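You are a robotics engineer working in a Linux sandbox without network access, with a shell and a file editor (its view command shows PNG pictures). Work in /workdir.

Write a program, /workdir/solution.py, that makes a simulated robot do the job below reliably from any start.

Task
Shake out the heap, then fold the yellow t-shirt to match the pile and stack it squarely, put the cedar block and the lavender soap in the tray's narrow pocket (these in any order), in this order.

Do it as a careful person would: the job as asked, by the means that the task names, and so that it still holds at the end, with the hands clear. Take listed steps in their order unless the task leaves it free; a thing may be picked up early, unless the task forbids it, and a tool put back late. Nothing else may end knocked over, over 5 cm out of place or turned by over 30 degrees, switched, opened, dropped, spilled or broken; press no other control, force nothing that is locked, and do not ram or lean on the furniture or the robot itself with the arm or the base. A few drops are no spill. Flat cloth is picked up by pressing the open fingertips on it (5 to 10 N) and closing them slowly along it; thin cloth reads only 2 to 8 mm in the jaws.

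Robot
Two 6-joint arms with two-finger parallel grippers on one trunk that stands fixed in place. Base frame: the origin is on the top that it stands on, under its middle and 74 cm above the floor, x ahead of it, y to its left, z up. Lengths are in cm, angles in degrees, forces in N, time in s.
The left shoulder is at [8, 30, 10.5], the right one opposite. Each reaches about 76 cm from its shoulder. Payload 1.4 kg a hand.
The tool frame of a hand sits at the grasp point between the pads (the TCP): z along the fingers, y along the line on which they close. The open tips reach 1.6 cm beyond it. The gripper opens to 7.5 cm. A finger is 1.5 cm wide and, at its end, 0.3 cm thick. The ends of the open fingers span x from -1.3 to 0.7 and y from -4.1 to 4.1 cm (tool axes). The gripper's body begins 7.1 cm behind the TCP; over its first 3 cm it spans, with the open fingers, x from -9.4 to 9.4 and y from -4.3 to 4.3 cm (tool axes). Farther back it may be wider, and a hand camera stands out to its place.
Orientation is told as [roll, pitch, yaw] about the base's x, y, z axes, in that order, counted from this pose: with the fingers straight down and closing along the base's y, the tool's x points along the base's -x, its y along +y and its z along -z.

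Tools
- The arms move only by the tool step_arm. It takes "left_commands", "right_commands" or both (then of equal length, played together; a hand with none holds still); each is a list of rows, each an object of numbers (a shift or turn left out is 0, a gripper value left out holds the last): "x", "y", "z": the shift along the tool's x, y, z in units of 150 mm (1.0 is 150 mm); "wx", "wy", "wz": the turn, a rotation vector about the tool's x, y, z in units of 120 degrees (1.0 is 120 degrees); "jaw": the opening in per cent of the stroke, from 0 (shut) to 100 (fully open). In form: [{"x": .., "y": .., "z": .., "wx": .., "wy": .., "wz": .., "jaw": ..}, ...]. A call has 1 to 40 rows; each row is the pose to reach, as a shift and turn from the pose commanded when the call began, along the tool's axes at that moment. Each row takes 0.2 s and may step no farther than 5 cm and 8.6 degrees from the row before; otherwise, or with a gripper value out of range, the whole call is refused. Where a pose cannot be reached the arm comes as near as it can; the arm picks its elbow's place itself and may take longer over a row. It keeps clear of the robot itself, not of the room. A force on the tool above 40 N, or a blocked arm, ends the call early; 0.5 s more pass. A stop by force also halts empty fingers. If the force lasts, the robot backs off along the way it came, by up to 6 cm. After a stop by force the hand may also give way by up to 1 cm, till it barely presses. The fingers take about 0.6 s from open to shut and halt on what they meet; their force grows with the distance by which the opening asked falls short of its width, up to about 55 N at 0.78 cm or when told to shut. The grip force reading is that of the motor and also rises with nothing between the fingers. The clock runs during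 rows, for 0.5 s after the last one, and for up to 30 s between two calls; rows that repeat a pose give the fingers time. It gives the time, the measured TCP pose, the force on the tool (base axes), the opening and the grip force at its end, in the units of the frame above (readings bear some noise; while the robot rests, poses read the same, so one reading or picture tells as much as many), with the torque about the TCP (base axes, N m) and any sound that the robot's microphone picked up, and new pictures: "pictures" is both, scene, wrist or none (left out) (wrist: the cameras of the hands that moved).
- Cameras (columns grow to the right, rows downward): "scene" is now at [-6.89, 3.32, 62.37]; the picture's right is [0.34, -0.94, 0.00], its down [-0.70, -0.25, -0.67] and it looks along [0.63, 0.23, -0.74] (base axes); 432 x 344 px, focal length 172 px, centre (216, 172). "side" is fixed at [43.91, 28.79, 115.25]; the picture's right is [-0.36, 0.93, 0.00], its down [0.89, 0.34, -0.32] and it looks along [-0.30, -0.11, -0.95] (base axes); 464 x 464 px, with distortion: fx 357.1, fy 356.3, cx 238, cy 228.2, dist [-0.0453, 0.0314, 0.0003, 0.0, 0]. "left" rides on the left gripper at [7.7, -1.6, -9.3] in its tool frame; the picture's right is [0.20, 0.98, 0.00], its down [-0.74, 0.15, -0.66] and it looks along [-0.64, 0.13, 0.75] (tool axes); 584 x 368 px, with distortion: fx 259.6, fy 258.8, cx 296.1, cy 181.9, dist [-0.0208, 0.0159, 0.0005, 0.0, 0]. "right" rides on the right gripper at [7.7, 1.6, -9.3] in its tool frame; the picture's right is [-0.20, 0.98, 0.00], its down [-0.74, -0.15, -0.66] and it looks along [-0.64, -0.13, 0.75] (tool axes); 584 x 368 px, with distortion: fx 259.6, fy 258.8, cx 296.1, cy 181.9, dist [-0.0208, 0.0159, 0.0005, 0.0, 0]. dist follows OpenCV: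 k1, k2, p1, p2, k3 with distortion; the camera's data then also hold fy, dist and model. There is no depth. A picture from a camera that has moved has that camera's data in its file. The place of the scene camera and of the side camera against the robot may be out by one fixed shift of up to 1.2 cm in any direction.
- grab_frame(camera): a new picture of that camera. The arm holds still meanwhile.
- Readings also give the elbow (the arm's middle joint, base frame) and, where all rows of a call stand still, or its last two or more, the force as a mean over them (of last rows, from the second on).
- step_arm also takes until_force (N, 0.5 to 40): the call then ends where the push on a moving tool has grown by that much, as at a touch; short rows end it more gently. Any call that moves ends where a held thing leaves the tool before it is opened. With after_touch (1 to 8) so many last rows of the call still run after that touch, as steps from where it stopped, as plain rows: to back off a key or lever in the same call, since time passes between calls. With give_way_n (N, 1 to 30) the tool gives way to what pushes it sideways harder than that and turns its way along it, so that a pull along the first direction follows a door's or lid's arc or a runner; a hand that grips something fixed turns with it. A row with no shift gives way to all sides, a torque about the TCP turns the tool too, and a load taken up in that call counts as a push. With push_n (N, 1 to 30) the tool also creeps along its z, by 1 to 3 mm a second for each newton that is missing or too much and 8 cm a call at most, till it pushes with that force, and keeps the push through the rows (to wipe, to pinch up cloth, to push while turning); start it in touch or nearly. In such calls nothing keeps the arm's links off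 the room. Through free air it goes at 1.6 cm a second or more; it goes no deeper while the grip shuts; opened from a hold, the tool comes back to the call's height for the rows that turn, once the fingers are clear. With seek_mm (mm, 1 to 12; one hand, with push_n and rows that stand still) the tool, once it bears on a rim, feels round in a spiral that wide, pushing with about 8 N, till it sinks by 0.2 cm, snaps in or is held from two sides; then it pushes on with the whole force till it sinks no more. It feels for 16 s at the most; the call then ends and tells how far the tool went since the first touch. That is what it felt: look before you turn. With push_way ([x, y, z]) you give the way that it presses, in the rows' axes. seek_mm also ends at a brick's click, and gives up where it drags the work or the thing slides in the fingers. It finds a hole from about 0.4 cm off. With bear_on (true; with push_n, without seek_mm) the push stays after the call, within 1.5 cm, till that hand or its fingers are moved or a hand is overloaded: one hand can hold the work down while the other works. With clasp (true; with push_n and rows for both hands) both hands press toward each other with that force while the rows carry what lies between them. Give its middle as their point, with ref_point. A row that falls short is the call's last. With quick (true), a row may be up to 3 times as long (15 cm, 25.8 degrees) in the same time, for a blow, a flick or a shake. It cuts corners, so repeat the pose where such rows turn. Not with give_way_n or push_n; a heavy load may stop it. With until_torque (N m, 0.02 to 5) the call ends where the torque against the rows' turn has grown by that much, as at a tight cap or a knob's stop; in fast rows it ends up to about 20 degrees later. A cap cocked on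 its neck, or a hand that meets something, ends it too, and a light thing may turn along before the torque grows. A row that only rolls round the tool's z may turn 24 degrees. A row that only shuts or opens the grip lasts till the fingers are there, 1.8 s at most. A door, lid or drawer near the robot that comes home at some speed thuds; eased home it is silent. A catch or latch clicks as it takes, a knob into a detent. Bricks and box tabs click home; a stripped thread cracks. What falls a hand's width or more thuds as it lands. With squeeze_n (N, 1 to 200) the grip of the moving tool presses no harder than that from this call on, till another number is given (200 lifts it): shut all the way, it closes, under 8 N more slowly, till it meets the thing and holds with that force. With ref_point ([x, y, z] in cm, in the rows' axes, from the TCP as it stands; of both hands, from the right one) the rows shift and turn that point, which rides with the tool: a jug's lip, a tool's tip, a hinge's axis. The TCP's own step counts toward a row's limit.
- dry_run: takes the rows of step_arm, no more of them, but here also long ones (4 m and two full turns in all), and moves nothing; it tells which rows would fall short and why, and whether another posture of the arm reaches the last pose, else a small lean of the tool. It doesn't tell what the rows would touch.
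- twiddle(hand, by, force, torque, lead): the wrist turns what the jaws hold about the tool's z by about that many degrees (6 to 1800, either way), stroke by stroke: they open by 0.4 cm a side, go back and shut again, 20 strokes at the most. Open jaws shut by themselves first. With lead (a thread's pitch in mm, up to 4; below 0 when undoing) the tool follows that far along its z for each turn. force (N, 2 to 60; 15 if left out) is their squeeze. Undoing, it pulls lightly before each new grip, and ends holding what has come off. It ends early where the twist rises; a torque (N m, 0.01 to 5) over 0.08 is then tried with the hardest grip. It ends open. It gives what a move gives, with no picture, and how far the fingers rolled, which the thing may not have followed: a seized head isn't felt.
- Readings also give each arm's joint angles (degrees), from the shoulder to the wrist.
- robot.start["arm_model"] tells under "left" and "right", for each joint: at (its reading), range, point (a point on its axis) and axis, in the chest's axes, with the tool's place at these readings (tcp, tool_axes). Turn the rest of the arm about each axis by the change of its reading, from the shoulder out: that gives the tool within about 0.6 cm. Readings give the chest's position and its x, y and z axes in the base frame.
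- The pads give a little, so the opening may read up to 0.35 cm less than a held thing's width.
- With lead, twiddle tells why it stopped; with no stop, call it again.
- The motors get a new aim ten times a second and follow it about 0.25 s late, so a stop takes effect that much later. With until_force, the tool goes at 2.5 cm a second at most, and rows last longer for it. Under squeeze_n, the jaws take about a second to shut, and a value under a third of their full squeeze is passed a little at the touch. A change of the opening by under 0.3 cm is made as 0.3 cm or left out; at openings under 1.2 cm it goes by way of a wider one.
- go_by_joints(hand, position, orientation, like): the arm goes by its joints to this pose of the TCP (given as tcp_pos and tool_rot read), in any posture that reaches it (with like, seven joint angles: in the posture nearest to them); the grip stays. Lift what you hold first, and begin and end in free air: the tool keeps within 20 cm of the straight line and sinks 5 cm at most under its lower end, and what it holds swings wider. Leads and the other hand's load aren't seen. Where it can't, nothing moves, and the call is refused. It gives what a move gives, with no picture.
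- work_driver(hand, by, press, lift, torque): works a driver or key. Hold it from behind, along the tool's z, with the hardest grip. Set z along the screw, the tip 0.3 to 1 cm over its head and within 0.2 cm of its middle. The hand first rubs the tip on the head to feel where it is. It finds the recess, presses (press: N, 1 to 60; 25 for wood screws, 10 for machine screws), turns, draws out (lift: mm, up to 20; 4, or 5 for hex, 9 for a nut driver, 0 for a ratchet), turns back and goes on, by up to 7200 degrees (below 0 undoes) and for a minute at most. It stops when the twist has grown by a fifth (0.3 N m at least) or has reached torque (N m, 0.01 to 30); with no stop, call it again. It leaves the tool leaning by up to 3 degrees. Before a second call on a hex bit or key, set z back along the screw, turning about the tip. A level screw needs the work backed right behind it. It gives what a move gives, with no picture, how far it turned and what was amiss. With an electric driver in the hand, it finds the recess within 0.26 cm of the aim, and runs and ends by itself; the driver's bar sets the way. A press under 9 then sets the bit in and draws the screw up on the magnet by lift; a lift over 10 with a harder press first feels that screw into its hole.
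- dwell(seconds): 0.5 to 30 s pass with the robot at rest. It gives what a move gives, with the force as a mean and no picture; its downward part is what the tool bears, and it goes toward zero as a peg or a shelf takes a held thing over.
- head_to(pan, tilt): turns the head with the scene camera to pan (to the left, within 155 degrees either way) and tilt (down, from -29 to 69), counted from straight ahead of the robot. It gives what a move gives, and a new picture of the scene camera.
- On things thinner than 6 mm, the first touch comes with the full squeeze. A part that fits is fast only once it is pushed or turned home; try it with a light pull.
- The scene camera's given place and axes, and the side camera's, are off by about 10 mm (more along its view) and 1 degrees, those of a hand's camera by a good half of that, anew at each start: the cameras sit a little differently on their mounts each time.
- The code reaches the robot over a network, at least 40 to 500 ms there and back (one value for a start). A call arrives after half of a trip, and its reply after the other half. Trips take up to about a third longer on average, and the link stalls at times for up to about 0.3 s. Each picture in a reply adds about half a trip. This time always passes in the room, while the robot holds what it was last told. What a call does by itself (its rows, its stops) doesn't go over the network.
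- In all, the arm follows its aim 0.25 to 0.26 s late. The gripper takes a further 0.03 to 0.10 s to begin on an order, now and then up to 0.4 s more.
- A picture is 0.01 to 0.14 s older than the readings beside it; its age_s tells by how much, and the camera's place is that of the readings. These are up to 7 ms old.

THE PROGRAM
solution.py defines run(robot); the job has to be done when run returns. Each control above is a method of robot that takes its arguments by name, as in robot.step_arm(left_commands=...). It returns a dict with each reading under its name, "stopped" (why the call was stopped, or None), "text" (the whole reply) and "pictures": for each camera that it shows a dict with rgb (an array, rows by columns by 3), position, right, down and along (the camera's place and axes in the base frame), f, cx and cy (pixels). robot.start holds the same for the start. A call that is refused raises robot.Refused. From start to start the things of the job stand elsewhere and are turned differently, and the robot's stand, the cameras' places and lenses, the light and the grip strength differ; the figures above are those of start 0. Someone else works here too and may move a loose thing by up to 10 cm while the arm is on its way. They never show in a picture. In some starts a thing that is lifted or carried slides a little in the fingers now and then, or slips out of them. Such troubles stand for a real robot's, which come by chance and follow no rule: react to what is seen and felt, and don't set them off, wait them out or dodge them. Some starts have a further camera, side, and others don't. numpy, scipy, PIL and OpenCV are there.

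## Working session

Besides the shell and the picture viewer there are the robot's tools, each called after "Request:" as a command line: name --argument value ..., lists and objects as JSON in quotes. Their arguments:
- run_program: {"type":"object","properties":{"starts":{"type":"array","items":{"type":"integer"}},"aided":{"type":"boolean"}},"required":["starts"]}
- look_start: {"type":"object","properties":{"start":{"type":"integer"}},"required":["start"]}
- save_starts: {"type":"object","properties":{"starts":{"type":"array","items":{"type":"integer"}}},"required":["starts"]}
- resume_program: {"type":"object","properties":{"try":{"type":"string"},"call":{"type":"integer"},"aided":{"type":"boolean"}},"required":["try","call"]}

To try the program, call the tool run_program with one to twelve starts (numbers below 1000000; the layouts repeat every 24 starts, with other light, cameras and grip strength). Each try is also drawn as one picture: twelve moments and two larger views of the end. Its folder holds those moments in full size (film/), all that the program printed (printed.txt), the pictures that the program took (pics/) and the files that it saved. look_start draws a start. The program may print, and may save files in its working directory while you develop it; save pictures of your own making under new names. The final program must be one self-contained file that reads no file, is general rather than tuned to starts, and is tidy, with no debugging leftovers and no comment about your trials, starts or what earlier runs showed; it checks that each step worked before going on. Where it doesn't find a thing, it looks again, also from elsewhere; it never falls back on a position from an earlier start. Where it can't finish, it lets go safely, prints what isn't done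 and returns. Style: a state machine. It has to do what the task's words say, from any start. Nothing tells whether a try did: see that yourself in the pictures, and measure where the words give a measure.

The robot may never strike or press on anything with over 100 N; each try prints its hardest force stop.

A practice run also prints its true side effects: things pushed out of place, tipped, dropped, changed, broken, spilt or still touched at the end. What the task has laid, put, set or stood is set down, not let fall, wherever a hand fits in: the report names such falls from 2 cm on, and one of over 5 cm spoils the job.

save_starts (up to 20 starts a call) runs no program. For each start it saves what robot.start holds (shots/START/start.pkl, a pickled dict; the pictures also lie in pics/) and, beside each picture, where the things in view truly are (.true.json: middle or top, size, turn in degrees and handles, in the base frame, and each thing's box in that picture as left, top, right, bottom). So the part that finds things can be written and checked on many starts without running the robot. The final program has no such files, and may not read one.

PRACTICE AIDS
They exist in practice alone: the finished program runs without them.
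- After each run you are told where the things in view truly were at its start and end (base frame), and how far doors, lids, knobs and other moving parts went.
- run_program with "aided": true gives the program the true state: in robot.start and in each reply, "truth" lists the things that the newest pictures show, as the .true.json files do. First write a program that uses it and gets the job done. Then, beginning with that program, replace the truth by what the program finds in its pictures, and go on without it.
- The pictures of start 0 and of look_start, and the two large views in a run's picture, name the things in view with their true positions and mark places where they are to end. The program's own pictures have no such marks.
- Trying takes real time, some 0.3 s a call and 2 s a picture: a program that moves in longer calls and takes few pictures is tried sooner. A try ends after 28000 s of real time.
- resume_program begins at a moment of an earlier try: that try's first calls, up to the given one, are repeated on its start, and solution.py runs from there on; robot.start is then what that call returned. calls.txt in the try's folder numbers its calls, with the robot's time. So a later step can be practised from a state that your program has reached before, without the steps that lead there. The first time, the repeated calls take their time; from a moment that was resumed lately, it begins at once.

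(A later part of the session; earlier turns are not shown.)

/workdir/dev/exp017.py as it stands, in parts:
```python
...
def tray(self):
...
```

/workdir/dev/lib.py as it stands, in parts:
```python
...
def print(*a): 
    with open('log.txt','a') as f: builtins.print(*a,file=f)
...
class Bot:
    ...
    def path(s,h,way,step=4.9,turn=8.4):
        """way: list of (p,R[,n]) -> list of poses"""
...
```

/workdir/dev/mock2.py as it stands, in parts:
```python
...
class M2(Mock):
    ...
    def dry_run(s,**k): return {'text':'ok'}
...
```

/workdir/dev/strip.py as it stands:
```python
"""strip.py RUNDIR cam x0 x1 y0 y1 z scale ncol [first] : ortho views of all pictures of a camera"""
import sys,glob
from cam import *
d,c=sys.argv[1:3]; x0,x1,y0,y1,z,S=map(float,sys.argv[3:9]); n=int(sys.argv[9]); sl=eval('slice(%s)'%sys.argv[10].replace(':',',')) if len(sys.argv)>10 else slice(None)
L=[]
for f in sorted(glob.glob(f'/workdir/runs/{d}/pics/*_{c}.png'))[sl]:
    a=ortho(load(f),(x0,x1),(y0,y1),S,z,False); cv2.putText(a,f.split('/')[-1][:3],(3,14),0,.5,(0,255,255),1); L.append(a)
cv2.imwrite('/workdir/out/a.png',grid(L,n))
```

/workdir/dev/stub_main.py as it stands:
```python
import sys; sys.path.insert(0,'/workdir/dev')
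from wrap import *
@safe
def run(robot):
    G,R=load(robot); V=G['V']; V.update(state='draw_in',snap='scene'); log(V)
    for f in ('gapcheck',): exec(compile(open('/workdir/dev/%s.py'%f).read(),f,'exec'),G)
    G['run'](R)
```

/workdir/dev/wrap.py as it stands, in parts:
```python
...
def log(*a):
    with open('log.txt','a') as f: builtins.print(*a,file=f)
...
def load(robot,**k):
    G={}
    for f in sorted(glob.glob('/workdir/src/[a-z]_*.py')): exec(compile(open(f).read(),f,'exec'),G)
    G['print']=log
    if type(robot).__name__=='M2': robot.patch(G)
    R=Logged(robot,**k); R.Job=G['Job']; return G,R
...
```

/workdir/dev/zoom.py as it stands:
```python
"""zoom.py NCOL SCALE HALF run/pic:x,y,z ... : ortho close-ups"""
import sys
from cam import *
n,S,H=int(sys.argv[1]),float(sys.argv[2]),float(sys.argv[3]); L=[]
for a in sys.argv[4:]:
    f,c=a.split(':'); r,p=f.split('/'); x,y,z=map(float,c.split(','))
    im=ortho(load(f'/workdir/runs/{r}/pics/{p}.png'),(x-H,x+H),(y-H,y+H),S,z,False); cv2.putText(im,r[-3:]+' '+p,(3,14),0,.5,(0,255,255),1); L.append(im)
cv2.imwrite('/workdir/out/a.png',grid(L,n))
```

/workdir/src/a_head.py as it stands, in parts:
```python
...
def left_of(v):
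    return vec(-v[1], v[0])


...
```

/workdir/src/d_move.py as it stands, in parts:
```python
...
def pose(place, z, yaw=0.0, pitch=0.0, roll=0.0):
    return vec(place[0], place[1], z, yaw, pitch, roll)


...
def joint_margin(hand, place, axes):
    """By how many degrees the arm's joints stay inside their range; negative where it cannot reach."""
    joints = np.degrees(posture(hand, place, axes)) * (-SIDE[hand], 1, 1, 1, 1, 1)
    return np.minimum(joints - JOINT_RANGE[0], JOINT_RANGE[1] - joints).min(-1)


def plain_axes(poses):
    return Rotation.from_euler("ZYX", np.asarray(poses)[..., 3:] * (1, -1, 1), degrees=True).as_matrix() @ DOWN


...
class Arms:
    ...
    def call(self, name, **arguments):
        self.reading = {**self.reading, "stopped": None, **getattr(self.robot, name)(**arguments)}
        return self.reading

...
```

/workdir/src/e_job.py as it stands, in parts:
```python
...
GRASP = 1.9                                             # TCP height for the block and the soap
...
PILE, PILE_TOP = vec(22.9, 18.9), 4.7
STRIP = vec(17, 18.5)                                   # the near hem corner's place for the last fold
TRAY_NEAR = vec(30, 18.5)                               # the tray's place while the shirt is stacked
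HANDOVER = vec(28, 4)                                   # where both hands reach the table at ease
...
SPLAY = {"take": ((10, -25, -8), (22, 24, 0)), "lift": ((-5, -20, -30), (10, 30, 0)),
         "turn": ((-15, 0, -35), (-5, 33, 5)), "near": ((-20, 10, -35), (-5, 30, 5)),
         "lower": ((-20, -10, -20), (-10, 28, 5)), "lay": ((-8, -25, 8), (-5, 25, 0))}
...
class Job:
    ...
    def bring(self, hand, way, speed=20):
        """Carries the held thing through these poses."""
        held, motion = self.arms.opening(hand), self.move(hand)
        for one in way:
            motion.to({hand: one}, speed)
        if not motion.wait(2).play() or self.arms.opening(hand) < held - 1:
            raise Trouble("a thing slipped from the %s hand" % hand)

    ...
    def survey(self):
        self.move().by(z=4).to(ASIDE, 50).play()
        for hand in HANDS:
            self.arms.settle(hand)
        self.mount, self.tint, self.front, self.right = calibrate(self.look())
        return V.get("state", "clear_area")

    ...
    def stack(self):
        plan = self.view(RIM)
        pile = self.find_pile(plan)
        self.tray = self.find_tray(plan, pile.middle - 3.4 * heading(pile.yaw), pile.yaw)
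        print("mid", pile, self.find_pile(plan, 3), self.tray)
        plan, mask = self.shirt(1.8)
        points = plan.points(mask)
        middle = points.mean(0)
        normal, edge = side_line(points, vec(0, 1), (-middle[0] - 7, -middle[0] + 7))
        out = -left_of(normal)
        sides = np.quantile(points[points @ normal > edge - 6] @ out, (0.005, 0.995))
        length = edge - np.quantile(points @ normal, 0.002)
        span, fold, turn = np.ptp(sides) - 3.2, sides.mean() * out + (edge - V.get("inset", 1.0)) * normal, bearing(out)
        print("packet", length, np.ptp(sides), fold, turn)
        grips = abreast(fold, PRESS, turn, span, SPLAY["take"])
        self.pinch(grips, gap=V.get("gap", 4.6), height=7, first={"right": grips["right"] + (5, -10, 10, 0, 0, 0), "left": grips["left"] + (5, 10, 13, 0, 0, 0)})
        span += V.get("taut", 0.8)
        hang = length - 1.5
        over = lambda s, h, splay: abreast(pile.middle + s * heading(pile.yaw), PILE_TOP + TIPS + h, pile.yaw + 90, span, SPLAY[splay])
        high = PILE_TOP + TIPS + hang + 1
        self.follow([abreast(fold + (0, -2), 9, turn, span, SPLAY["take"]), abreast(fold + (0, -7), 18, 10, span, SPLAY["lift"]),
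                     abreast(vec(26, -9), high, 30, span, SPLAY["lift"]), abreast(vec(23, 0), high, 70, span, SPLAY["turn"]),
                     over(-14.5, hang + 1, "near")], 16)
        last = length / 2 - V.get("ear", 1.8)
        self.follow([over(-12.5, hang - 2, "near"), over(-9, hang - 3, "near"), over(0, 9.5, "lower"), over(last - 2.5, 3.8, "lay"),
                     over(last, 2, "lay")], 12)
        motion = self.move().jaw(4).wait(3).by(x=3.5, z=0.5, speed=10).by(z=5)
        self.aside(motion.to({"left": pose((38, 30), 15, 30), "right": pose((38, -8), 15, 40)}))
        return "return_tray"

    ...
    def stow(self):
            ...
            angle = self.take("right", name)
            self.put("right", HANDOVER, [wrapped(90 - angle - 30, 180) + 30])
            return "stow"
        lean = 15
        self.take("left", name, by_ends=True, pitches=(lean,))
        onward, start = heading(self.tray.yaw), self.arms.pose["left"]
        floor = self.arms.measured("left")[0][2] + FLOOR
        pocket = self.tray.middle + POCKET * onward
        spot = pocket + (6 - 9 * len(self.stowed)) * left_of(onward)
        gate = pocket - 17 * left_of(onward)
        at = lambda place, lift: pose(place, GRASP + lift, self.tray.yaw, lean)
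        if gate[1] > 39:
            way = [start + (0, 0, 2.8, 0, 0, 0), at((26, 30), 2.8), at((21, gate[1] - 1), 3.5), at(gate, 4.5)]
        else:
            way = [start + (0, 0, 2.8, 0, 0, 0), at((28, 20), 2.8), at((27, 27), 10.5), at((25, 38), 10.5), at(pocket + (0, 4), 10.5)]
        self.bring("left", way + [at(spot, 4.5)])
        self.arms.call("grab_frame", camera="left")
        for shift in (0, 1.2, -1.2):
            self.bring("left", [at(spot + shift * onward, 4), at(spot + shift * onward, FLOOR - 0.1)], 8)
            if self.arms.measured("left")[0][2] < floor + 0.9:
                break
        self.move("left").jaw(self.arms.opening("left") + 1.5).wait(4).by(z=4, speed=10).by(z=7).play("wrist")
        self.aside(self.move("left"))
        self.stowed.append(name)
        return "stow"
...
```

Request:
run_program --starts '[13,37,61,85]' --aided true

```text
start 13: the program ran to its end; ended at 7 s after 26 calls; force stops 0; side effects: none; picture: runs/022_start13/film.png
truly, at the start (base frame, cm): yellow t-shirt middle [30.5, -0.4, 3.2], its own corners (two of the hem, then the upper outer ends) [[37.9, 2.6, 0.1], [31.3, -0.5, 0.1], [22.6, 7.4, 0.1], [38.2, -5.9, 0.1]], the middle of its top edge [21.9, -1.0, 0.5], 21% lying open; cedar block middle [37.9, -25.5, 1.0], turned 116.0 degrees; tray's narrow pocket top [16.3, 53.0, 0.4], turned 90.0 degrees; lavender soap middle [28.1, -23.2, 1.0], turned 97.0 degrees; folded t-shirt middle [33.9, 53.2, 3.6], turned 91.0 degrees; folded t-shirt middle [33.1, 53.1, 1.5], turned 89.0 degrees; drawer tray middle [30.5, 53.0, 1.3], turned 90.0 degrees
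truly, at the end (base frame, cm): yellow t-shirt middle [30.5, -0.4, 3.2], its own corners (two of the hem, then the upper outer ends) [[37.9, 2.6, 0.1], [31.3, -0.5, 0.1], [22.6, 7.4, 0.1], [38.2, -5.9, 0.1]], the middle of its top edge [21.9, -1.0, 0.5], 21% lying open; cedar block middle [37.9, -25.5, 1.0], turned 116.0 degrees; tray's narrow pocket top [16.3, 53.0, 0.4], turned 90.0 degrees; lavender soap middle [28.1, -23.2, 1.0], turned 97.0 degrees; folded t-shirt middle [33.9, 53.2, 3.6], turned 91.0 degrees; drawer tray middle [30.5, 53.0, 1.3], turned 90.0 degrees; folded t-shirt middle [33.1, 53.1, 1.5], turned 89.0 degrees

start 37: the program ran to its end; ended at 7 s after 26 calls; force stops 0; side effects: none; picture: runs/022_start37/film.png
truly, at the start (base frame, cm): yellow t-shirt middle [30.5, -0.4, 3.2], its own corners (two of the hem, then the upper outer ends) [[37.9, 2.6, 0.1], [31.3, -0.5, 0.1], [22.6, 7.4, 0.1], [38.2, -5.9, 0.1]], the middle of its top edge [21.9, -1.0, 0.5], 21% lying open; cedar block middle [37.9, -25.5, 1.0], turned 116.0 degrees; tray's narrow pocket top [16.3, 53.0, 0.4], turned 90.0 degrees; lavender soap middle [28.1, -23.2, 1.0], turned 97.0 degrees; folded t-shirt middle [33.9, 53.2, 3.6], turned 91.0 degrees; folded t-shirt middle [33.1, 53.1, 1.5], turned 89.0 degrees; drawer tray middle [30.5, 53.0, 1.3], turned 90.0 degrees
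truly, at the end (base frame, cm): yellow t-shirt middle [30.5, -0.4, 3.2], its own corners (two of the hem, then the upper outer ends) [[37.9, 2.6, 0.1], [31.3, -0.5, 0.1], [22.6, 7.4, 0.1], [38.2, -5.9, 0.1]], the middle of its top edge [21.9, -1.0, 0.5], 21% lying open; cedar block middle [37.9, -25.5, 1.0], turned 116.0 degrees; tray's narrow pocket top [16.3, 53.0, 0.4], turned 90.0 degrees; lavender soap middle [28.1, -23.2, 1.0], turned 97.0 degrees; folded t-shirt middle [33.9, 53.2, 3.6], turned 91.0 degrees; drawer tray middle [30.5, 53.0, 1.3], turned 90.0 degrees; folded t-shirt middle [33.1, 53.1, 1.5], turned 89.0 degrees

start 61: the program ran to its end; ended at 14 s after 26 calls; force stops 0; side effects: none; picture: runs/022_start61/film.png
truly, at the start (base frame, cm): yellow t-shirt middle [30.5, -0.4, 3.2], its own corners (two of the hem, then the upper outer ends) [[37.9, 2.6, 0.1], [31.3, -0.5, 0.1], [22.6, 7.4, 0.1], [38.2, -5.9, 0.1]], the middle of its top edge [21.9, -1.0, 0.5], 21% lying open; cedar block middle [37.9, -25.5, 1.0], turned 116.0 degrees; tray's narrow pocket top [16.3, 53.0, 0.4], turned 90.0 degrees; lavender soap middle [28.1, -23.2, 1.0], turned 97.0 degrees; folded t-shirt middle [33.9, 53.2, 3.6], turned 91.0 degrees; folded t-shirt middle [33.1, 53.1, 1.5], turned 89.0 degrees; drawer tray middle [30.5, 53.0, 1.3], turned 90.0 degrees
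truly, at the end (base frame, cm): yellow t-shirt middle [30.5, -0.4, 3.2], its own corners (two of the hem, then the upper outer ends) [[37.9, 2.6, 0.1], [31.3, -0.5, 0.1], [22.6, 7.4, 0.1], [38.2, -5.9, 0.1]], the middle of its top edge [21.9, -1.0, 0.5], 21% lying open; cedar block middle [37.9, -25.5, 1.0], turned 116.0 degrees; tray's narrow pocket top [16.3, 53.0, 0.4], turned 90.0 degrees; lavender soap middle [28.1, -23.2, 1.0], turned 97.0 degrees; folded t-shirt middle [33.9, 53.2, 3.6], turned 91.0 degrees; drawer tray middle [30.5, 53.0, 1.3], turned 90.0 degrees; folded t-shirt middle [33.1, 53.1, 1.5], turned 89.0 degrees

start 85: the program ran to its end; ended at 15 s after 26 calls; force stops 0; side effects: none; picture: runs/022_start85/film.png
truly, at the start (base frame, cm): yellow t-shirt middle [30.5, -0.4, 3.2], its own corners (two of the hem, then the upper outer ends) [[37.9, 2.6, 0.1], [31.3, -0.5, 0.1], [22.6, 7.4, 0.1], [38.2, -5.9, 0.1]], the middle of its top edge [21.9, -1.0, 0.5], 21% lying open; cedar block middle [37.9, -25.5, 1.0], turned 116.0 degrees; tray's narrow pocket top [16.3, 53.0, 0.4], turned 90.0 degrees; lavender soap middle [28.1, -23.2, 1.0], turned 97.0 degrees; folded t-shirt middle [33.9, 53.2, 3.6], turned 91.0 degrees; folded t-shirt middle [33.1, 53.1, 1.5], turned 89.0 degrees; drawer tray middle [30.5, 53.0, 1.3], turned 90.0 degrees
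truly, at the end (base frame, cm): yellow t-shirt middle [30.5, -0.4, 3.2], its own corners (two of the hem, then the upper outer ends) [[37.9, 2.6, 0.1], [31.3, -0.5, 0.1], [22.6, 7.4, 0.1], [38.2, -5.9, 0.1]], the middle of its top edge [21.9, -1.0, 0.5], 21% lying open; cedar block middle [37.9, -25.5, 1.0], turned 116.0 degrees; tray's narrow pocket top [16.3, 53.0, 0.4], turned 90.0 degrees; lavender soap middle [28.1, -23.2, 1.0], turned 97.0 degrees; folded t-shirt middle [33.9, 53.2, 3.6], turned 91.0 degrees; drawer tray middle [30.5, 53.0, 1.3], turned 90.0 degrees; folded t-shirt middle [33.1, 53.1, 1.5], turned 89.0 degrees
```

```bash
cd /workdir; cat runs/022_*/log.txt | grep -v "^\[" | cut -c1-260
```

```text
_-1.5_-1.5.pkl stack/follow [17.6 26.3 27.5] [ 73.  10. -38.] left : row 21 (row 21: joint 4 at its end (1 is at the shoulder); short by 1.0 cm and 3.0 degrees; another posture of the arm reaches the last pose)
c/s196_0_0.pkl stack/follow [17.6 26.4 27.3] [ 72.  10. -35.] left : row 19 (row 19: joint 4 at its end (1 is at the shoulder); short by 1.2 cm and 3.0 degrees; another posture of the arm reaches the last pose)
c/s196_0_0.pkl stow/bring [21.  39.6  5.4] [ 2. 15.  0.] left : row 22, 23, 24, 25, 26, 27, 28, 29, 30, 31, 32, 33, 34, 35, 36, 37, 38 (row 22:  the robot's body; short by 8.0 cm and 0.0 degrees; another posture of the arm reaches the last pose)
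c/s196_0_0.pkl stow/bring [21.  39.6  5.4] [ 2. 15.  0.] left : row 23, 24, 25, 26, 27, 28, 29, 30, 31, 32, 33, 34, 35, 36, 37, 38, 39 (row 23:  the robot's body; short by 8.0 cm and 0.0 degrees; another posture of the arm reaches the last pose)
done
12_1.5_1.5.pkl stack/follow [17.6 26.1 27.5] [ 73.  10. -38.] left : row 20 (row 20: joint 4 at its end (1 is at the shoulder); short by 1.1 cm and 2.0 degrees; another posture of the arm reaches the last pose)
2_-1.5_1.5.pkl stack/follow [17.6 26.3 27.5] [ 73.  10. -38.] left : row 20 (row 20: joint 4 at its end (1 is at the shoulder); short by 1.2 cm and 4.0 degrees; another posture of the arm reaches the last pose)
done
6_1.5_-1.5.pkl stack/follow [17.6 26.2 27.5] [ 73.  10. -38.] left : row 18 (row 18: joint 4 at its end (1 is at the shoulder); short by 1.0 cm and 2.0 degrees; another posture of the arm reaches the last pose)
6_1.5_-1.5.pkl stow/bring [ 8.6 41.4  6.4] [ 2. 15.  0.] left : row 23 (row 23:  the robot's body; short by 4.0 cm and 0.0 degrees; another posture of the arm reaches the last pose)
6_1.5_-1.5.pkl stow/bring [ 8.6 41.4  6.4] [ 2. 15.  0.] left : row 23 (row 23:  the robot's body; short by 4.0 cm and 0.0 degrees; another posture of the arm reaches the last pose)
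/s6_-2.5_0.pkl stack/follow [17.6 26.3 27.5] [ 73.  10. -38.] left : row 20 (row 20: joint 4 at its end (1 is at the shoulder); short by 1.1 cm and 2.0 degrees; another posture of the arm reaches the last pose)
/s6_-2.5_0.pkl stow/bring [ 9.  41.4  6.4] [ 2. 15.  0.] left : row 23 (row 23:  the robot's body; short by 3.6 cm and 0.0 degrees; another posture of the arm reaches the last pose)
/s6_-2.5_0.pkl stow/bring [ 9.  41.4  6.4] [ 2. 15.  0.] left : row 23 (row 23:  the robot's body; short by 3.6 cm and 0.0 degrees; another posture of the arm reaches the last pose)
done
s17_0_-2.5.pkl stack/follow [17.6 26.3 27.4] [ 73.  10. -38.] left : row 19 (row 19: joint 4 at its end (1 is at the shoulder); short by 1.2 cm and 1.0 degrees; another posture of the arm reaches the last pose)
c/s8_0_2.5.pkl fold_half/pinch [17.5 19.7  0.7] [15. 28. -0.] right : row 6 (row 6:  the robot's body; short by 0.6 cm and 0.0 degrees; another posture of the arm reaches the last pose)
c/s8_0_2.5.pkl stack/follow [17.6 26.3 27.4] [ 73.  10. -38.] left : row 20 (row 20: joint 4 at its end (1 is at the shoulder); short by 1.0 cm and 3.0 degrees; another posture of the arm reaches the last pose)
done
```

```bash
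cd /workdir/dev; python3 - <<'E'
from t_opt2 import *
for p in ((18.9,26.7,27.3),(20,25.2,27.3),(21,25.2,26),(20,25.2,24.6),(21.5,25.2,24.6),(22,25.2,27)):
    C=np.array(list(itertools.product(np.arange(50,111,10),np.arange(-30,31,10),np.arange(-70,1,10))),float)
    P=np.c_[np.tile(p,(len(C),1)),C]; jm=joint_margin('left',P[:,:3],plain_axes(P)); k=np.argsort(-jm)[:3]
    print(p,[(C[i].tolist(),round(jm[i])) for i in k], 'cur',joint_margin('left',np.array(p),plain_axes(np.r_[p,70,10,-35])).round())
E
cd /workdir; cat > solution.py <<'E'
import sys; sys.path.insert(0,'/workdir/dev')
from wrap import *
@safe
def run(robot):
    G,R=load(robot,side=False); job=G['Job'](robot); job.survey(); A=job.arms; pose=G['pose']
    for x in (15.8,12.5,8):
      for yaw in (0,-12):
        for pitch in (0,8,15):
            way=[pose((x,58),12,yaw,pitch)]+[pose((x,y),2.3,yaw,pitch) for y in range(58,37,-1)]
            t=robot.dry_run(left_commands=[G['row_between'](A.aim['left'],r) for r in zip(np.array(way)[:,:3],G['tool_axes']('left',np.array(way)))])['text']
            import re; m=re.search(r'row (\d+)',t) if 'fall short' in t else None
            log(x,yaw,pitch,way[int(m[1])-1][1] if m else None)
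    for sx,sy in ((15.8,44.5),(15.8,51),(12.5,54),(8,60),(1.3,63),(1.3,70),(13,72)):
        way=[pose((28,4),4.7,0,15),pose((29,22),4.7,-35,15),pose((28,28),10.3,-35,15),pose((23,44),10.3,-25,15),pose((sx,sy),10.3,0,15),pose((sx,sy),2.3,0,15)]
        W=np.vstack([np.linspace(a,b,6)[1:] for a,b in zip(way,way[1:])]); W=np.vstack([pose((32,25),12),W])
        t=robot.dry_run(left_commands=[G['row_between'](A.aim['left'],r) for r in zip(W[:,:3],G['tool_axes']('left',W))])['text']
        log(sx,sy,t[:250] if 'fall short' in t else 'ok')
E
```

```text
(18.9, 26.7, 27.3) [([60.0, 30.0, -40.0], 10), ([70.0, 30.0, -50.0], 6), ([70.0, 20.0, -40.0], 6)] cur -2.0
(20, 25.2, 27.3) [([70.0, 30.0, -60.0], 21), ([60.0, 30.0, -50.0], 19), ([70.0, 20.0, -50.0], 16)] cur 2.0
(21, 25.2, 26) [([60.0, 30.0, -50.0], 22), ([70.0, 20.0, -60.0], 21), ([80.0, 10.0, -60.0], 21)] cur 6.0
(20, 25.2, 24.6) [([60.0, 30.0, -50.0], 22), ([70.0, 20.0, -50.0], 19), ([80.0, 10.0, -50.0], 17)] cur 6.0
(21.5, 25.2, 24.6) [([60.0, 30.0, -50.0], 25), ([60.0, 30.0, -60.0], 24), ([70.0, 20.0, -50.0], 22)] cur 9.0
(22, 25.2, 27) [([70.0, 20.0, -60.0], 26), ([60.0, 30.0, -60.0], 25), ([80.0, 20.0, -60.0], 24)] cur 6.0
```

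Request:
run_program --starts '[13]' --aided true

```text
start 13: the program ran to its end; ended at 8 s after 29 calls; force stops 0; side effects: none; picture: runs/023_start13/film.png
truly, at the start (base frame, cm): yellow t-shirt middle [30.5, -0.4, 3.2], its own corners (two of the hem, then the upper outer ends) [[37.9, 2.6, 0.1], [31.3, -0.5, 0.1], [22.6, 7.4, 0.1], [38.2, -5.9, 0.1]], the middle of its top edge [21.9, -1.0, 0.5], 21% lying open; cedar block middle [37.9, -25.5, 1.0], turned 116.0 degrees; tray's narrow pocket top [16.3, 53.0, 0.4], turned 90.0 degrees; lavender soap middle [28.1, -23.2, 1.0], turned 97.0 degrees; folded t-shirt middle [33.9, 53.2, 3.6], turned 91.0 degrees; folded t-shirt middle [33.1, 53.1, 1.5], turned 89.0 degrees; drawer tray middle [30.5, 53.0, 1.3], turned 90.0 degrees
truly, at the end (base frame, cm): yellow t-shirt middle [30.5, -0.4, 3.2], its own corners (two of the hem, then the upper outer ends) [[37.9, 2.6, 0.1], [31.3, -0.5, 0.1], [22.6, 7.4, 0.1], [38.2, -5.9, 0.1]], the middle of its top edge [21.9, -1.0, 0.5], 21% lying open; cedar block middle [37.9, -25.5, 1.0], turned 116.0 degrees; tray's narrow pocket top [16.3, 53.0, 0.4], turned 90.0 degrees; lavender soap middle [28.1, -23.2, 1.0], turned 97.0 degrees; folded t-shirt middle [33.9, 53.2, 3.6], turned 91.0 degrees; drawer tray middle [30.5, 53.0, 1.3], turned 90.0 degrees; folded t-shirt middle [33.1, 53.1, 1.5], turned 89.0 degrees
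```

```bash
cd /workdir; cat runs/023_*/log.txt | grep -v "^\[" | cut -c1-260
```

```text
15.8 0 0 38.0
15.8 0 8 38.0
15.8 0 15 38.0
15.8 -12 0 None
15.8 -12 8 None
15.8 -12 15 None
12.5 0 0 39.0
12.5 0 8 40.0
12.5 0 15 40.0
12.5 -12 0 40.0
12.5 -12 8 42.0
12.5 -12 15 43.0
8 0 0 46.0
8 0 8 46.0
8 0 15 46.0
8 -12 0 46.0
8 -12 8 46.0
8 -12 15 46.0
15.8 44.5 ok
15.8 51 ok
12.5 54 ok
8 60 ok
1.3 63 ok
1.3 70 ok
13 72 ok
```

```bash
cd /workdir; cp dev/stub_main.py solution.py; sed -i "s/state='draw_in'/state='draw_out'/" solution.py; python3 - <<'E'
p='src/e_job.py'; s=open(p).read()
s=s.replace('"near": ((-20, 10, -35), (-5, 30, 5))','"near": ((-20, 15, -45), (-5, 30, 5))').replace("TRAY_NEAR = vec(30, 18.5)  ","TRAY_NEAR = vec(30, 17)    ")
s=s.replace('over(-14.5, hang + 1, "near")','over(-13.3, hang + 0.5, "near")').replace('over(-12.5, hang - 2, "near")','over(-12, hang - 2, "near")')
s=s.replace("STRIP = vec(17, 18.5)","STRIP = vec(17, 18.0)")
a=s.index('        spot = pocket + (6'); b=s.index('        self.arms.call("grab_frame", camera="left")')
s=s[:a]+'''        spot = pocket + (7 - 8 * len(self.stowed)) * left_of(onward)
        at = lambda place, lift, turn=0: pose(place, GRASP + lift, self.tray.yaw + turn, lean)
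        self.bring("left", [start + (0, 0, 2.8, 0, 0, 0), at((29, min(self.tray.middle[1] - 22, 30)), 2.8, -35),
                            at((28, min(self.tray.middle[1] - 16, 36)), 8.4, -35), at((23, 44), 8.4, -25), at(spot, 8.4), at(spot, 4.5)])
'''+s[b:]
open(p,'w').write(s)
E
python3 dev/mock2.py 196;  grep -A1 "gap\|Error" /tmp/mock_start196/log.txt | cut -c1-150 | head -30
```

```text
mock time 144.4
   gap 44.4 row 5 own -0.9 row 3 of 11
[64] step stow/take t=122.0 real=2 | r [20.0,-22.0,1.9] [0,0,20] F[0,0,-1] o0.5 g50
   gap 19.2 row 9 own 0.2 row 0 of 14
[66] step stow/put/bring t=125.5 real=2 | r [28.0,4.0,1.9] [0,0,90] F[0,0,-1] o0.5 g50
```

Request:
resume_program --try "015_start196" --call 71 --aided true

```text
start 196: the program ran to its end; ended at 357 s after 88 calls; force stops 0; side effects: cedar block was dropped, not set down; cedar block was let fall 6 cm into its place; picture: runs/024_start196/film.png
truly, at the start (base frame, cm): yellow t-shirt middle [24.5, 0.6, 3.2], its own corners (two of the hem, then the upper outer ends) [[31.5, 4.3, 0.1], [25.3, 0.6, 0.1], [15.9, 7.5, 0.1], [32.7, -4.1, 0.1]], the middle of its top edge [16.0, -0.8, 0.5], 21% lying open; cedar block middle [32.2, -18.3, 1.0], turned 82.0 degrees; tray's narrow pocket top [9.9, 58.2, 0.4], turned 90.0 degrees; lavender soap middle [24.0, -23.9, 1.0], turned 102.0 degrees; folded t-shirt middle [27.5, 58.3, 3.6], turned 90.0 degrees; folded t-shirt middle [26.7, 58.2, 1.5], turned 89.0 degrees; drawer tray middle [24.1, 58.1, 1.3], turned 90.0 degrees
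truly, at the end (base frame, cm): yellow t-shirt middle [32.8, 59.3, 5.8], its own corners (two of the hem, then the upper outer ends) [[20.7, 52.2, 6.0], [25.6, 69.3, 2.3], [29.8, 55.9, 5.2], [28.1, 61.2, 6.6]], the middle of its top edge [22.4, 60.9, 4.8], 28% lying open; cedar block middle [21.4, 75.2, 1.0], turned -155.0 degrees; tray's narrow pocket top [10.8, 59.4, 0.4], turned 86.0 degrees; lavender soap middle [11.3, 65.8, 1.5], turned 76.0 degrees; folded t-shirt middle [28.3, 58.4, 3.6], turned 87.0 degrees; folded t-shirt middle [27.6, 58.6, 1.5], turned 85.0 degrees; drawer tray middle [25.0, 58.4, 1.3], turned 86.0 degrees
```

```bash
cd /workdir; cut -c1-230 runs/024_start196/log.txt; cd dev; python3 strip.py 024_start196 side 2 50 -32 76 2 4.5 3
```

```text
{'state': 'draw_out', 'snap': 'scene'}
[1] step survey t=161.4 real=1 | l [24.2,41.9,15.5] [0,-1,0] F[0,0,0] o3.01 g0 | r [24.1,-42.0,15.4] [0,0,0] F[0,1,0] o2.98 g0
[2] go_b survey t=162.4 real=2 | l [24.1,42.0,15.2] [0,0,0] F[2,0,0] o3.01 g0
[3] go_b survey t=163.4 real=2 | r [24.0,-42.0,15.0] [0,0,0] F[1,-1,1] o2.98 g0
[4] head survey/look t=164.7 real=4
drag {'left': array([27.81646139, 16.55793353,  0.7       ,  0.87094183,  0.        ,
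        0.        ]), 'right': array([ 28.42673279, -23.58628914,   0.7       ,   0.87094183,
         0.        ,   0.        ])} {'left': array([33.9, 16.7,  2.6,  0. ,  0. ,  0. ]), 'right': array([ 33.9       , -23.44886111,   2.6       ,   0.        ,
         0.        ,   0.        ])}
[5] step draw_out/drag/pinch t=169.2 real=20 | l [28.3,15.7,2.0] [-2,-1,1] F[1,-2,10] o0.31 g55 | r [28.5,-22.9,1.8] [2,0,1] F[1,0,8] o0.2 g55
[6] step draw_out/drag/carry t=171.0 real=31 | l [33.7,16.2,2.6] [-1,0,0] F[-3,0,-1] o0.31 g55 | r [33.7,-23.0,2.8] [1,0,0] F[-3,0,0] o0.2 g55
[7] step draw_out/drag/let_go/aside t=174.4 real=44 | l [24.2,41.8,14.7] [0,0,0] F[2,0,0] o3.01 g0 | r [24.5,-42.2,14.8] [0,0,0] F[3,-1,1] o3.0 g0
   shirt [[[23.0,16.5,0.6],[31.7,18.4,1.8],[21.9,-14.7,2.2],[28.4,-16.7,0.8]],'neck',[26.7,-24.1,0.2],'open',0.52,'top',2.8]
half -25.0727634112204 17.44804119187507 -0.5682933208840559 {'left': array([33.72392429, 17.71749054]), 'right': array([18.42007531, 16.71628112])} {'left': array([ 34.04847343, -22.04235827]), 'right': array([ 18.71510544, -21.7
[9] step fold_half/pinch t=184.1 real=82 | r [18.1,16.7,2.8] [1,-30,16] F[-1,-3,6] o0.5 g12
[10] step fold_half/carry t=185.5 real=91 | r [18.2,16.2,3.3] [20,-29,13] F[1,4,2] o0.49 g12
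[11] step fold_half/pinch t=190.0 real=121 | l [34.2,17.4,2.2] [-2,20,9] F[2,-1,7] o0.38 g53
[12] step fold_half/follow/carry t=194.2 real=152 | l [33.9,-20.9,4.4] [-32,-9,-18] F[-3,2,1] o0.36 g52 | r [18.8,-21.7,4.3] [4,-12,-7] F[0,2,2] o0.49 g12
   shirt [[[23.2,-21.5,3.0],[31.8,-19.9,2.6],[21.4,-14.4,1.5],[28.3,-15.3,0.7]],'neck',[26.5,-22.6,0.2],'open',0.25,'top',4.5]
   gap 4.0 row 0 own -1.1 row 4 of 7
[14] step fold_half t=197.1 real=171 | l [34.5,-23.2,6.1] [-36,-14,-17] F[0,0,-1] o2.46 g0 | r [18.9,-24.2,7.6] [4,-11,-7] F[0,2,1] o2.49 g0
[15] step fold_half/aside t=200.5 real=175 | l [24.4,42.1,15.1] [0,0,0] F[2,1,0] o2.46 g0 | r [24.0,-41.8,15.0] [0,0,0] F[-3,2,-2] o2.49 g0
   shirt [[[22.6,-24.7,1.4],[31.2,-27.1,0.2],[21.5,-14.2,1.5],[28.3,-15.3,0.7]],'neck',[26.6,-22.6,0.2],'open',0.28,'top',4.0]
[17] step fetch_tray/tray_view t=203.6 real=178 | l [26.9,-10.0,16.4] [-8,-13,-29] F[-5,8,-5] o2.46 g0
[18] head fetch_tray/tray_view/look t=205.5 real=180
   shirt [[[22.6,-24.7,1.4],[31.2,-27.1,0.2],[21.5,-14.2,1.5],[28.3,-15.3,0.7]],'neck',[26.6,-22.6,0.2],'open',0.28,'top',4.0]
far Box(middle=array([27.94940032, 58.5949764 ]), yaw=np.float64(0.75), size=array([20.7, 16.5]), contrast=np.float32(0.42625806)) Box(middle=array([24.04447472, 57.95485789]), yaw=np.float64(0.0), size=array([35. , 25.5]), contra
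[20] step fetch_tray/slide_tray t=209.7 real=184 | l [25.5,45.0,2.8] [1,0,0] F[1,-1,2] o4.16 g0
[21] step fetch_tray/slide_tray t=211.6 real=187 | l [25.5,45.1,2.8] [-1,0,2] F[-1,0,3] o0.48 g55
[22] step fetch_tray/slide_tray t=217.0 real=194 | l [30.6,5.9,3.0] [1,2,-2] F[-2,6,2] o0.49 g55
[23] step fetch_tray/slide_tray t=218.8 real=197 | l [31.4,4.3,3.0] [-1,1,-1] F[4,-3,5] o0.48 g55
[24] step fetch_tray/slide_tray t=221.2 real=200 | l [31.3,4.6,12.7] [0,1,0] F[0,1,-2] o2.97 g0
[25] step fetch_tray/aside t=222.9 real=202 | l [23.9,42.0,14.8] [1,0,0] F[-2,-1,-2] o2.97 g0
   shirt [[[22.6,-24.7,1.4],[31.2,-27.1,0.2],[21.5,-14.2,1.5],[28.3,-15.3,0.7]],'neck',[26.6,-22.6,0.2],'open',0.28,'top',4.0]
[27] head stack/view/look t=225.3 real=205
   shirt [[[22.6,-24.7,1.4],[31.2,-27.1,0.2],[21.5,-14.2,1.5],[28.3,-15.3,0.7]],'neck',[26.6,-22.6,0.2],'open',0.28,'top',4.0]
mid Box(middle=array([35.90623409, 17.6167062 ]), yaw=np.float64(1.583333333333334), size=array([22.9, 18.9]), contrast=np.float32(0.29985374)) Box(middle=array([34.72470502, 16.60231522]), yaw=np.float64(-1.75), size=array([20.2,
packet 21.74999997410707 18.668749981331253 [25.66562495 -5.14292657] -1.7830553415652052e-15
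[29] step stack/pinch t=235.2 real=263 | l [33.8,-5.3,2.9] [-11,26,9] F[-3,3,6] o0.63 g55 | r [18.5,-4.8,2.6] [0,-28,22] F[-1,-1,13] o0.62 g29
[30] step stack/follow/carry t=240.6 real=307 | l [21.3,24.8,27.4] [-46,-14,70] F[1,-4,2] o0.62 g54 | r [23.0,9.2,27.7] [3,-37,87] F[-2,0,-3] o0.52 g54
   shirt [[[24.4,11.8,6.6],[26.4,27.3,8.4],[24.8,14.8,16.0],[22.5,20.6,15.5]],'neck',[22.3,20.7,9.2],'open',0.1,'top',28.4]
[32] step stack/follow/carry t=245.4 real=342 | l [44.9,26.2,8.6] [4,26,81] F[-4,-2,0] o0.59 g55 | r [44.3,10.1,9.4] [-3,-31,88] F[-2,1,1] o0.52 g55
   shirt [[[26.7,10.4,6.0],[31.5,27.5,2.2],[35.8,14.1,5.2],[34.2,19.6,6.7]],'neck',[28.4,19.2,4.8],'open',0.25,'top',9.1]
[34] step stack/aside t=250.9 real=367 | l [24.3,42.1,14.9] [0,0,0] F[2,2,2] o3.99 g0 | r [24.6,-42.4,15.0] [0,0,0] F[2,-1,1] o4.02 g0
   shirt [[[26.7,10.4,6.0],[31.5,27.6,2.3],[35.8,14.1,5.2],[34.1,19.5,6.6]],'neck',[28.4,19.2,4.8],'open',0.28,'top',8.2]
[36] step return_tray/slide_tray t=254.6 real=374 | l [31.7,3.2,3.0] [-1,0,-4] F[-1,1,0] o4.28 g0
[37] step return_tray/slide_tray t=256.6 real=385 | l [31.6,4.2,2.9] [0,1,-2] F[1,1,2] o0.49 g55
[38] step return_tray/slide_tray t=261.9 real=414 | l [27.3,45.1,2.6] [-2,-4,-1] F[6,-1,3] o0.48 g54
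[39] step return_tray/slide_tray t=263.7 real=423 | l [25.9,45.3,2.6] [-2,-2,-1] F[-4,0,1] o0.48 g55
[40] step return_tray/slide_tray t=266.1 real=437 | l [25.5,45.3,12.8] [-1,0,0] F[0,-1,-2] o2.98 g0
[41] step return_tray/tray_view t=268.2 real=440 | l [26.8,-9.9,16.1] [-9,-12,-29] F[-4,6,-5] o2.98 g0
[42] head return_tray/tray_view/look t=270.1 real=442
   shirt [[[20.7,52.2,6.0],[25.5,69.3,2.3],[29.8,55.9,5.2],[28.1,61.2,6.6]],'neck',[22.4,60.9,4.8],'open',0.28,'top',8.1]
back Box(middle=array([31.05444812, 16.70440753]), yaw=np.float64(-3.416666666666666), size=array([35. , 25.5]), contrast=np.float32(0.1835085)) Box(middle=array([26.82382454, 63.21368044]), yaw=np.float64(-11.75), size=array([35.
[44] step return_tray/aside t=273.2 real=446 | l [23.6,42.0,15.0] [0,1,0] F[0,0,-1] o2.98 g0
   shirt [[[20.7,52.2,6.0],[25.5,69.3,2.3],[29.8,55.9,5.2],[28.1,61.2,6.6]],'neck',[22.4,60.9,4.8],'open',0.28,'top',8.1]
[46] head stow/find/view/look t=275.6 real=450
   shirt [[[20.7,52.2,6.0],[25.5,69.3,2.3],[29.8,55.9,5.2],[28.1,61.2,6.6]],'neck',[22.4,60.9,4.8],'open',0.28,'top',8.1]
[49] step stow/take t=277.8 real=454 | r [36.3,-34.9,11.0] [0,0,-4] F[-2,0,-1] o7.5 g0
take block [ 36.3 -34.9] 86 [(np.float64(0.4), array([ 37.6, -35.6]), 88)]
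[50] step stow/take t=282.6 real=459 | r [36.4,-34.9,2.3] [0,0,-4] F[0,0,1] o4.93 g33
[52] step stow/put/bring t=286.6 real=464 | r [28.1,4.1,2.7] [1,0,0] F[1,1,3] o4.93 g32
[53] step stow/put/let_go/aside t=290.4 real=468 | r [24.1,-42.2,14.8] [-1,0,0] F[-1,1,-1] o6.93 g0
   shirt [[[20.7,52.2,6.0],[25.5,69.3,2.3],[29.8,55.9,5.2],[28.1,61.2,6.6]],'neck',[22.4,60.9,4.8],'open',0.28,'top',8.1]
[56] step stow/take t=293.0 real=471 | l [28.1,3.7,10.9] [0,-15,4] F[-3,5,-2] o7.5 g0
take block [28.2  3.4] 94 [(np.float64(0.4), array([27.8,  3.5]), 104)]
[57] step stow/take t=297.7 real=475 | l [28.3,3.3,2.3] [-1,-15,4] F[-1,0,2] o4.94 g32
[58] step stow/bring t=303.4 real=484 | l [14.7,70.2,10.7] [-1,-15,-13] F[0,-6,5] o4.94 g32
   > the left forearm leant on something, up to 27 N
[60] step stow/bring t=305.8 real=488 | l [15.0,72.2,9.0] [5,-14,-15] F[1,-9,8] o4.94 g32
   > the left forearm leant on something, up to 30 N
[61] step stow/bring t=308.2 real=491 | l [15.2,72.1,9.0] [5,-15,-13] F[-2,-10,6] o4.94 g32
   > the left forearm leant on something, up to 30 N
[62] step stow/bring t=310.6 real=493 | l [14.9,72.0,9.2] [4,-14,-15] F[2,-10,7] o4.94 g32
   > the left forearm leant on something, up to 32 N
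   > hardest press of base, trunk or arm so far: 32 N
[63] step stow t=313.3 real=496 STOP:stopped in row 8 (left hand): the arm was blocked (forearm on something outside); the commanded pose is now the measured one | l [14.4,68.3,11.2] [-6,-15,-12] F[1,4,3] o6.44 g0
   > the left forearm leant on something, up to 43 N
   > hardest press of base, trunk or arm so far: 41 N
   > stops so far: 1
   > stopped in row 8 (left hand): the arm was blocked (forearm on something outside); the commanded pose is now the measured one
[64] step stow/aside t=314.4 real=498 | l [14.5,68.6,11.2] [-6,-15,-13] F[1,4,1] o6.44 g0
   > left hand out of reach, approached as far as the arm can: row 1 (row 1: joint 4 at its end (1 is at the shoulder); short by 9.4 cm and 7.0 degrees)
   > hardest press of base, trunk or arm so far: 41 N
   > stops so far: 1
   shirt [[[20.7,52.2,6.0],[25.5,69.3,2.3],[29.8,55.9,5.2],[28.1,61.2,6.6]],'neck',[22.4,60.9,4.8],'open',0.28,'top',8.1]
[66] step stow/aside/retreat t=315.9 real=500 | l [14.5,68.6,11.2] [-6,-15,-13] F[0,4,1] o6.44 g0
   > left hand out of reach, approached as far as the arm can: row 1 (row 1: joint 4 at its end (1 is at the shoulder); short by 2.8 cm and 6.0 degrees)
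   > hardest press of base, trunk or arm so far: 41 N
   > stops so far: 1
[67] step stow/aside/retreat t=316.9 real=501 | l [14.5,68.6,11.2] [-6,-15,-13] F[0,3,1] o6.44 g0
   > left hand out of reach, approached as far as the arm can: row 1 (row 1: joint 4 at its end (1 is at the shoulder); short by 9.4 cm and 7.0 degrees)
   > hardest press of base, trunk or arm so far: 41 N
   > stops so far: 1
[68] go_b stow/aside/retreat t=318.5 real=502 | l [24.3,42.1,15.0] [0,0,0] F[3,2,1] o6.44 g0
   > hardest press of base, trunk or arm so far: 41 N
   > stops so far: 1
   shirt [[[20.7,52.2,6.0],[25.5,69.3,2.3],[29.8,55.9,5.2],[28.1,61.2,6.6]],'neck',[22.4,60.9,4.8],'open',0.28,'top',8.1]
[72] step stow/take t=320.7 real=506 | r [26.5,-35.4,11.0] [0,0,17] F[2,-1,1] o7.5 g0
   > hardest press of base, trunk or arm so far: 41 N
   > stops so far: 1
take soap [ 26.3 -35.1] 107 [(np.float64(0.7), array([ 27.6, -35.3]), 107)]
[73] step stow/take t=324.9 real=510 | r [26.5,-35.4,2.0] [-1,0,17] F[-1,-1,1] o5.53 g32
   > hardest press of base, trunk or arm so far: 41 N
   > stops so far: 1
[75] step stow/put/bring t=328.9 real=515 | r [28.5,3.7,2.4] [0,0,0] F[1,0,5] o5.52 g32
   > hardest press of base, trunk or arm so far: 41 N
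   > stops so far: 1
[76] step stow/put/let_go/aside t=332.7 real=519 | r [23.9,-42.4,15.1] [-1,0,-1] F[-1,1,-1] o7.5 g0
   > hardest press of base, trunk or arm so far: 41 N
   > stops so far: 1
   shirt [[[20.7,52.2,6.0],[25.5,69.3,2.3],[29.8,55.9,5.2],[28.1,61.2,6.6]],'neck',[22.4,60.9,4.8],'open',0.28,'top',8.1]
[79] step stow/take t=335.3 real=523 | l [28.3,3.2,10.8] [0,-15,4] F[-2,2,-1] o7.5 g0
   > hardest press of base, trunk or arm so far: 41 N
   > stops so far: 1
take soap [28.5  3. ] 94 [(np.float64(0.8), array([27.9,  3. ]), 94)]
[80] step stow/take t=339.3 real=527 | l [28.5,2.8,2.3] [-1,-15,4] F[0,-1,2] o5.52 g32
   > hardest press of base, trunk or arm so far: 41 N
   > stops so far: 1
[81] step stow/bring t=344.6 real=535 | l [12.7,65.4,7.0] [1,-15,-12] F[0,1,0] o5.52 g32
   > hardest press of base, trunk or arm so far: 41 N
   > stops so far: 1
[83] step stow/bring t=347.0 real=541 | l [12.7,65.3,5.1] [2,-15,-12] F[-2,-2,15] o5.52 g32
   > hardest press of base, trunk or arm so far: 41 N
   > stops so far: 1
[84] step stow/bring t=349.4 real=547 | l [13.6,64.7,5.2] [1,-15,-12] F[-1,2,19] o5.53 g32
   > hardest press of base, trunk or arm so far: 41 N
   > stops so far: 1
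[85] step stow/bring t=351.8 real=553 | l [11.8,65.4,3.2] [1,-16,-12] F[0,1,8] o5.53 g33
   > hardest press of base, trunk or arm so far: 41 N
   > stops so far: 1
[86] step stow t=354.4 real=558 | l [11.8,65.1,12.6] [-1,-16,-11] F[0,-3,-3] o7.03 g0
   > hardest press of base, trunk or arm so far: 41 N
   > stops so far: 1
[87] step stow/aside t=356.2 real=561 | l [24.3,41.9,15.0] [-1,0,0] F[1,-1,0] o7.03 g0
   > hardest press of base, trunk or arm so far: 41 N
   > stops so far: 1
   shirt [[[20.7,52.2,6.0],[25.6,69.3,2.3],[29.8,55.9,5.2],[28.1,61.2,6.6]],'neck',[22.4,60.9,4.8],'open',0.28,'top',8.1]
```

View /workdir/out/a.png

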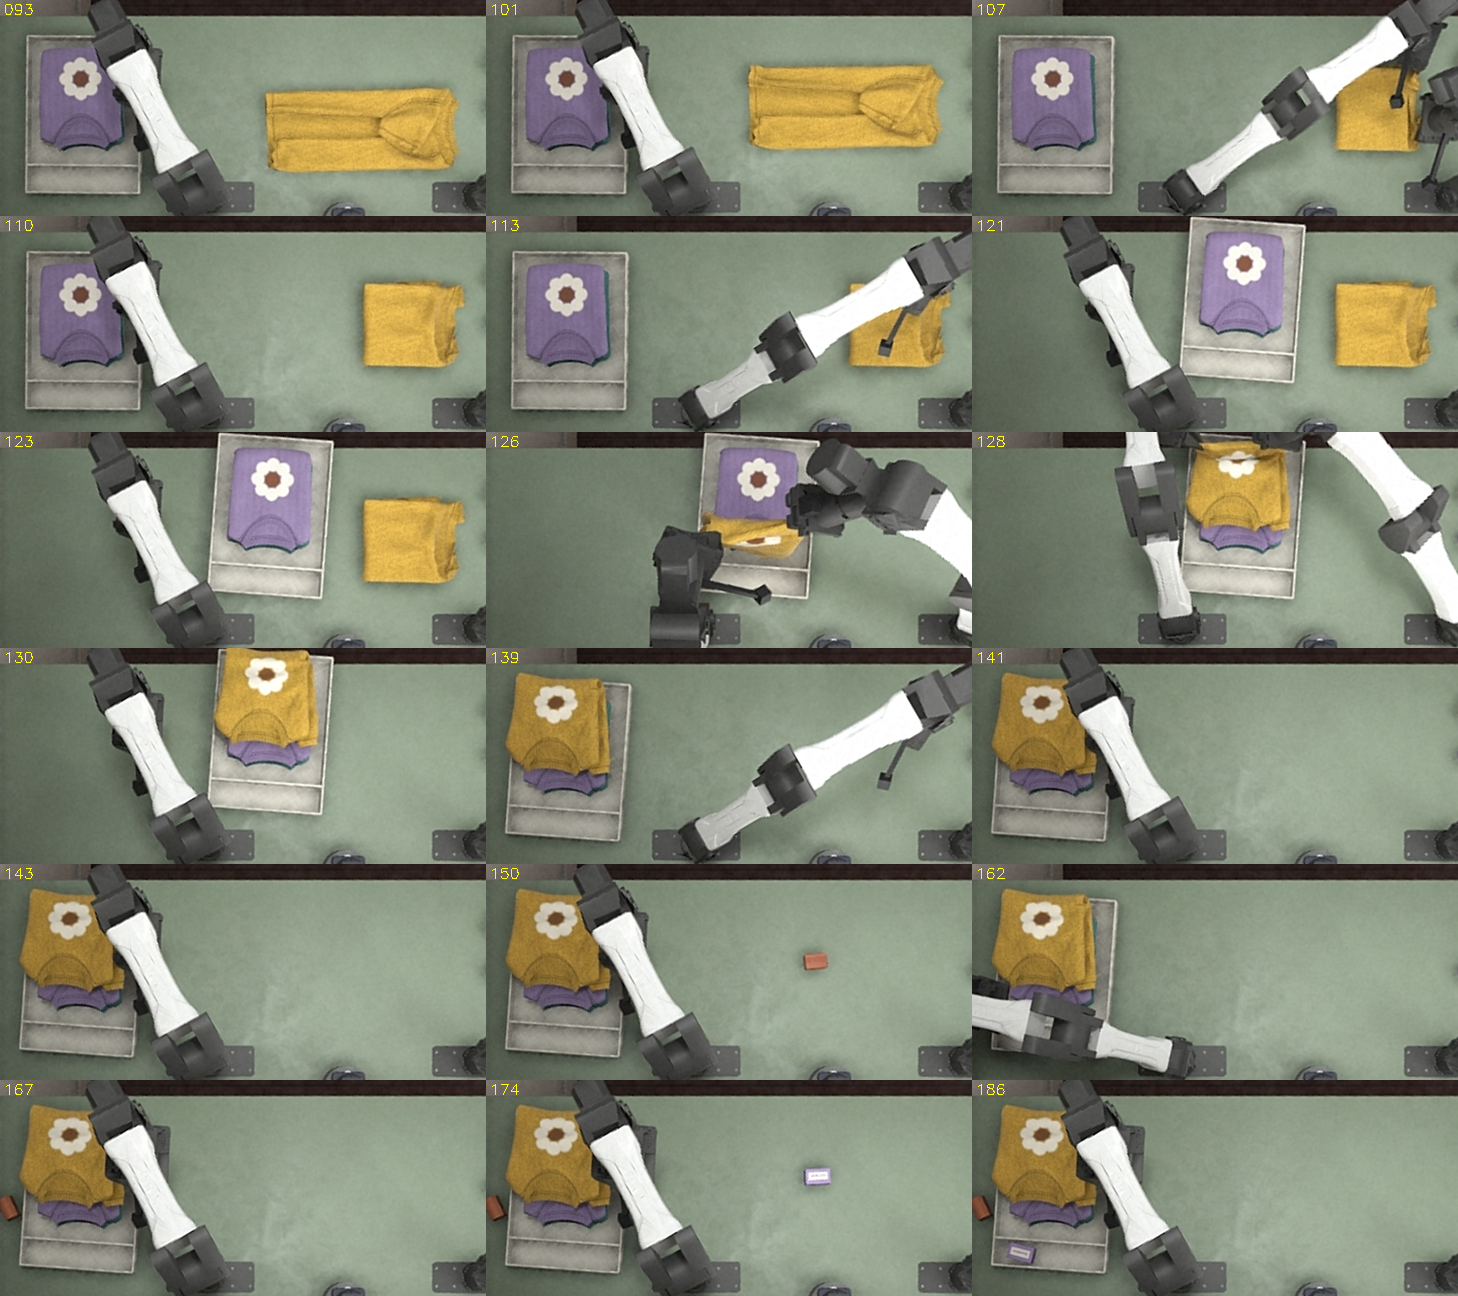

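```bash
cd /workdir
ls runs/024_start196/pics | grep png | tr '\n' ' '; cd dev; python3 zoom.py 3 13 19 024_start196/110_side:26,-14,1.5 024_start196/123_side:32,17,4.7 024_start196/130_side:34,17,6 024_start196/109_scene:26,-14,1.5 024_start196/122_scene:32,17,4.7 024_start196/129_scene:34,17,6 024_start196/112_scene:25,58,2.6 024_start196/138_scene:25,58,2.6 024_start196/128_side:34,17,6
```

```text
093_side.png 097_scene.png 100_scene.png 101_side.png 106_scene.png 107_side.png 109_scene.png 110_side.png 112_scene.png 113_side.png 120_scene.png 121_side.png 122_scene.png 123_side.png 125_scene.png 126_side.png 127_scene.png 128_side.png 129_scene.png 130_side.png 138_scene.png 139_side.png 140_scene.png 141_side.png 142_scene.png 143_side.png 145_right.png 149_scene.png 150_side.png 152_left.png 155_left.png 160_left.png 161_scene.png 162_side.png 166_scene.png 167_side.png 169_right.png 173_scene.png 174_side.png 176_left.png 179_left.png 184_left.png 185_scene.png 186_side.png 
```

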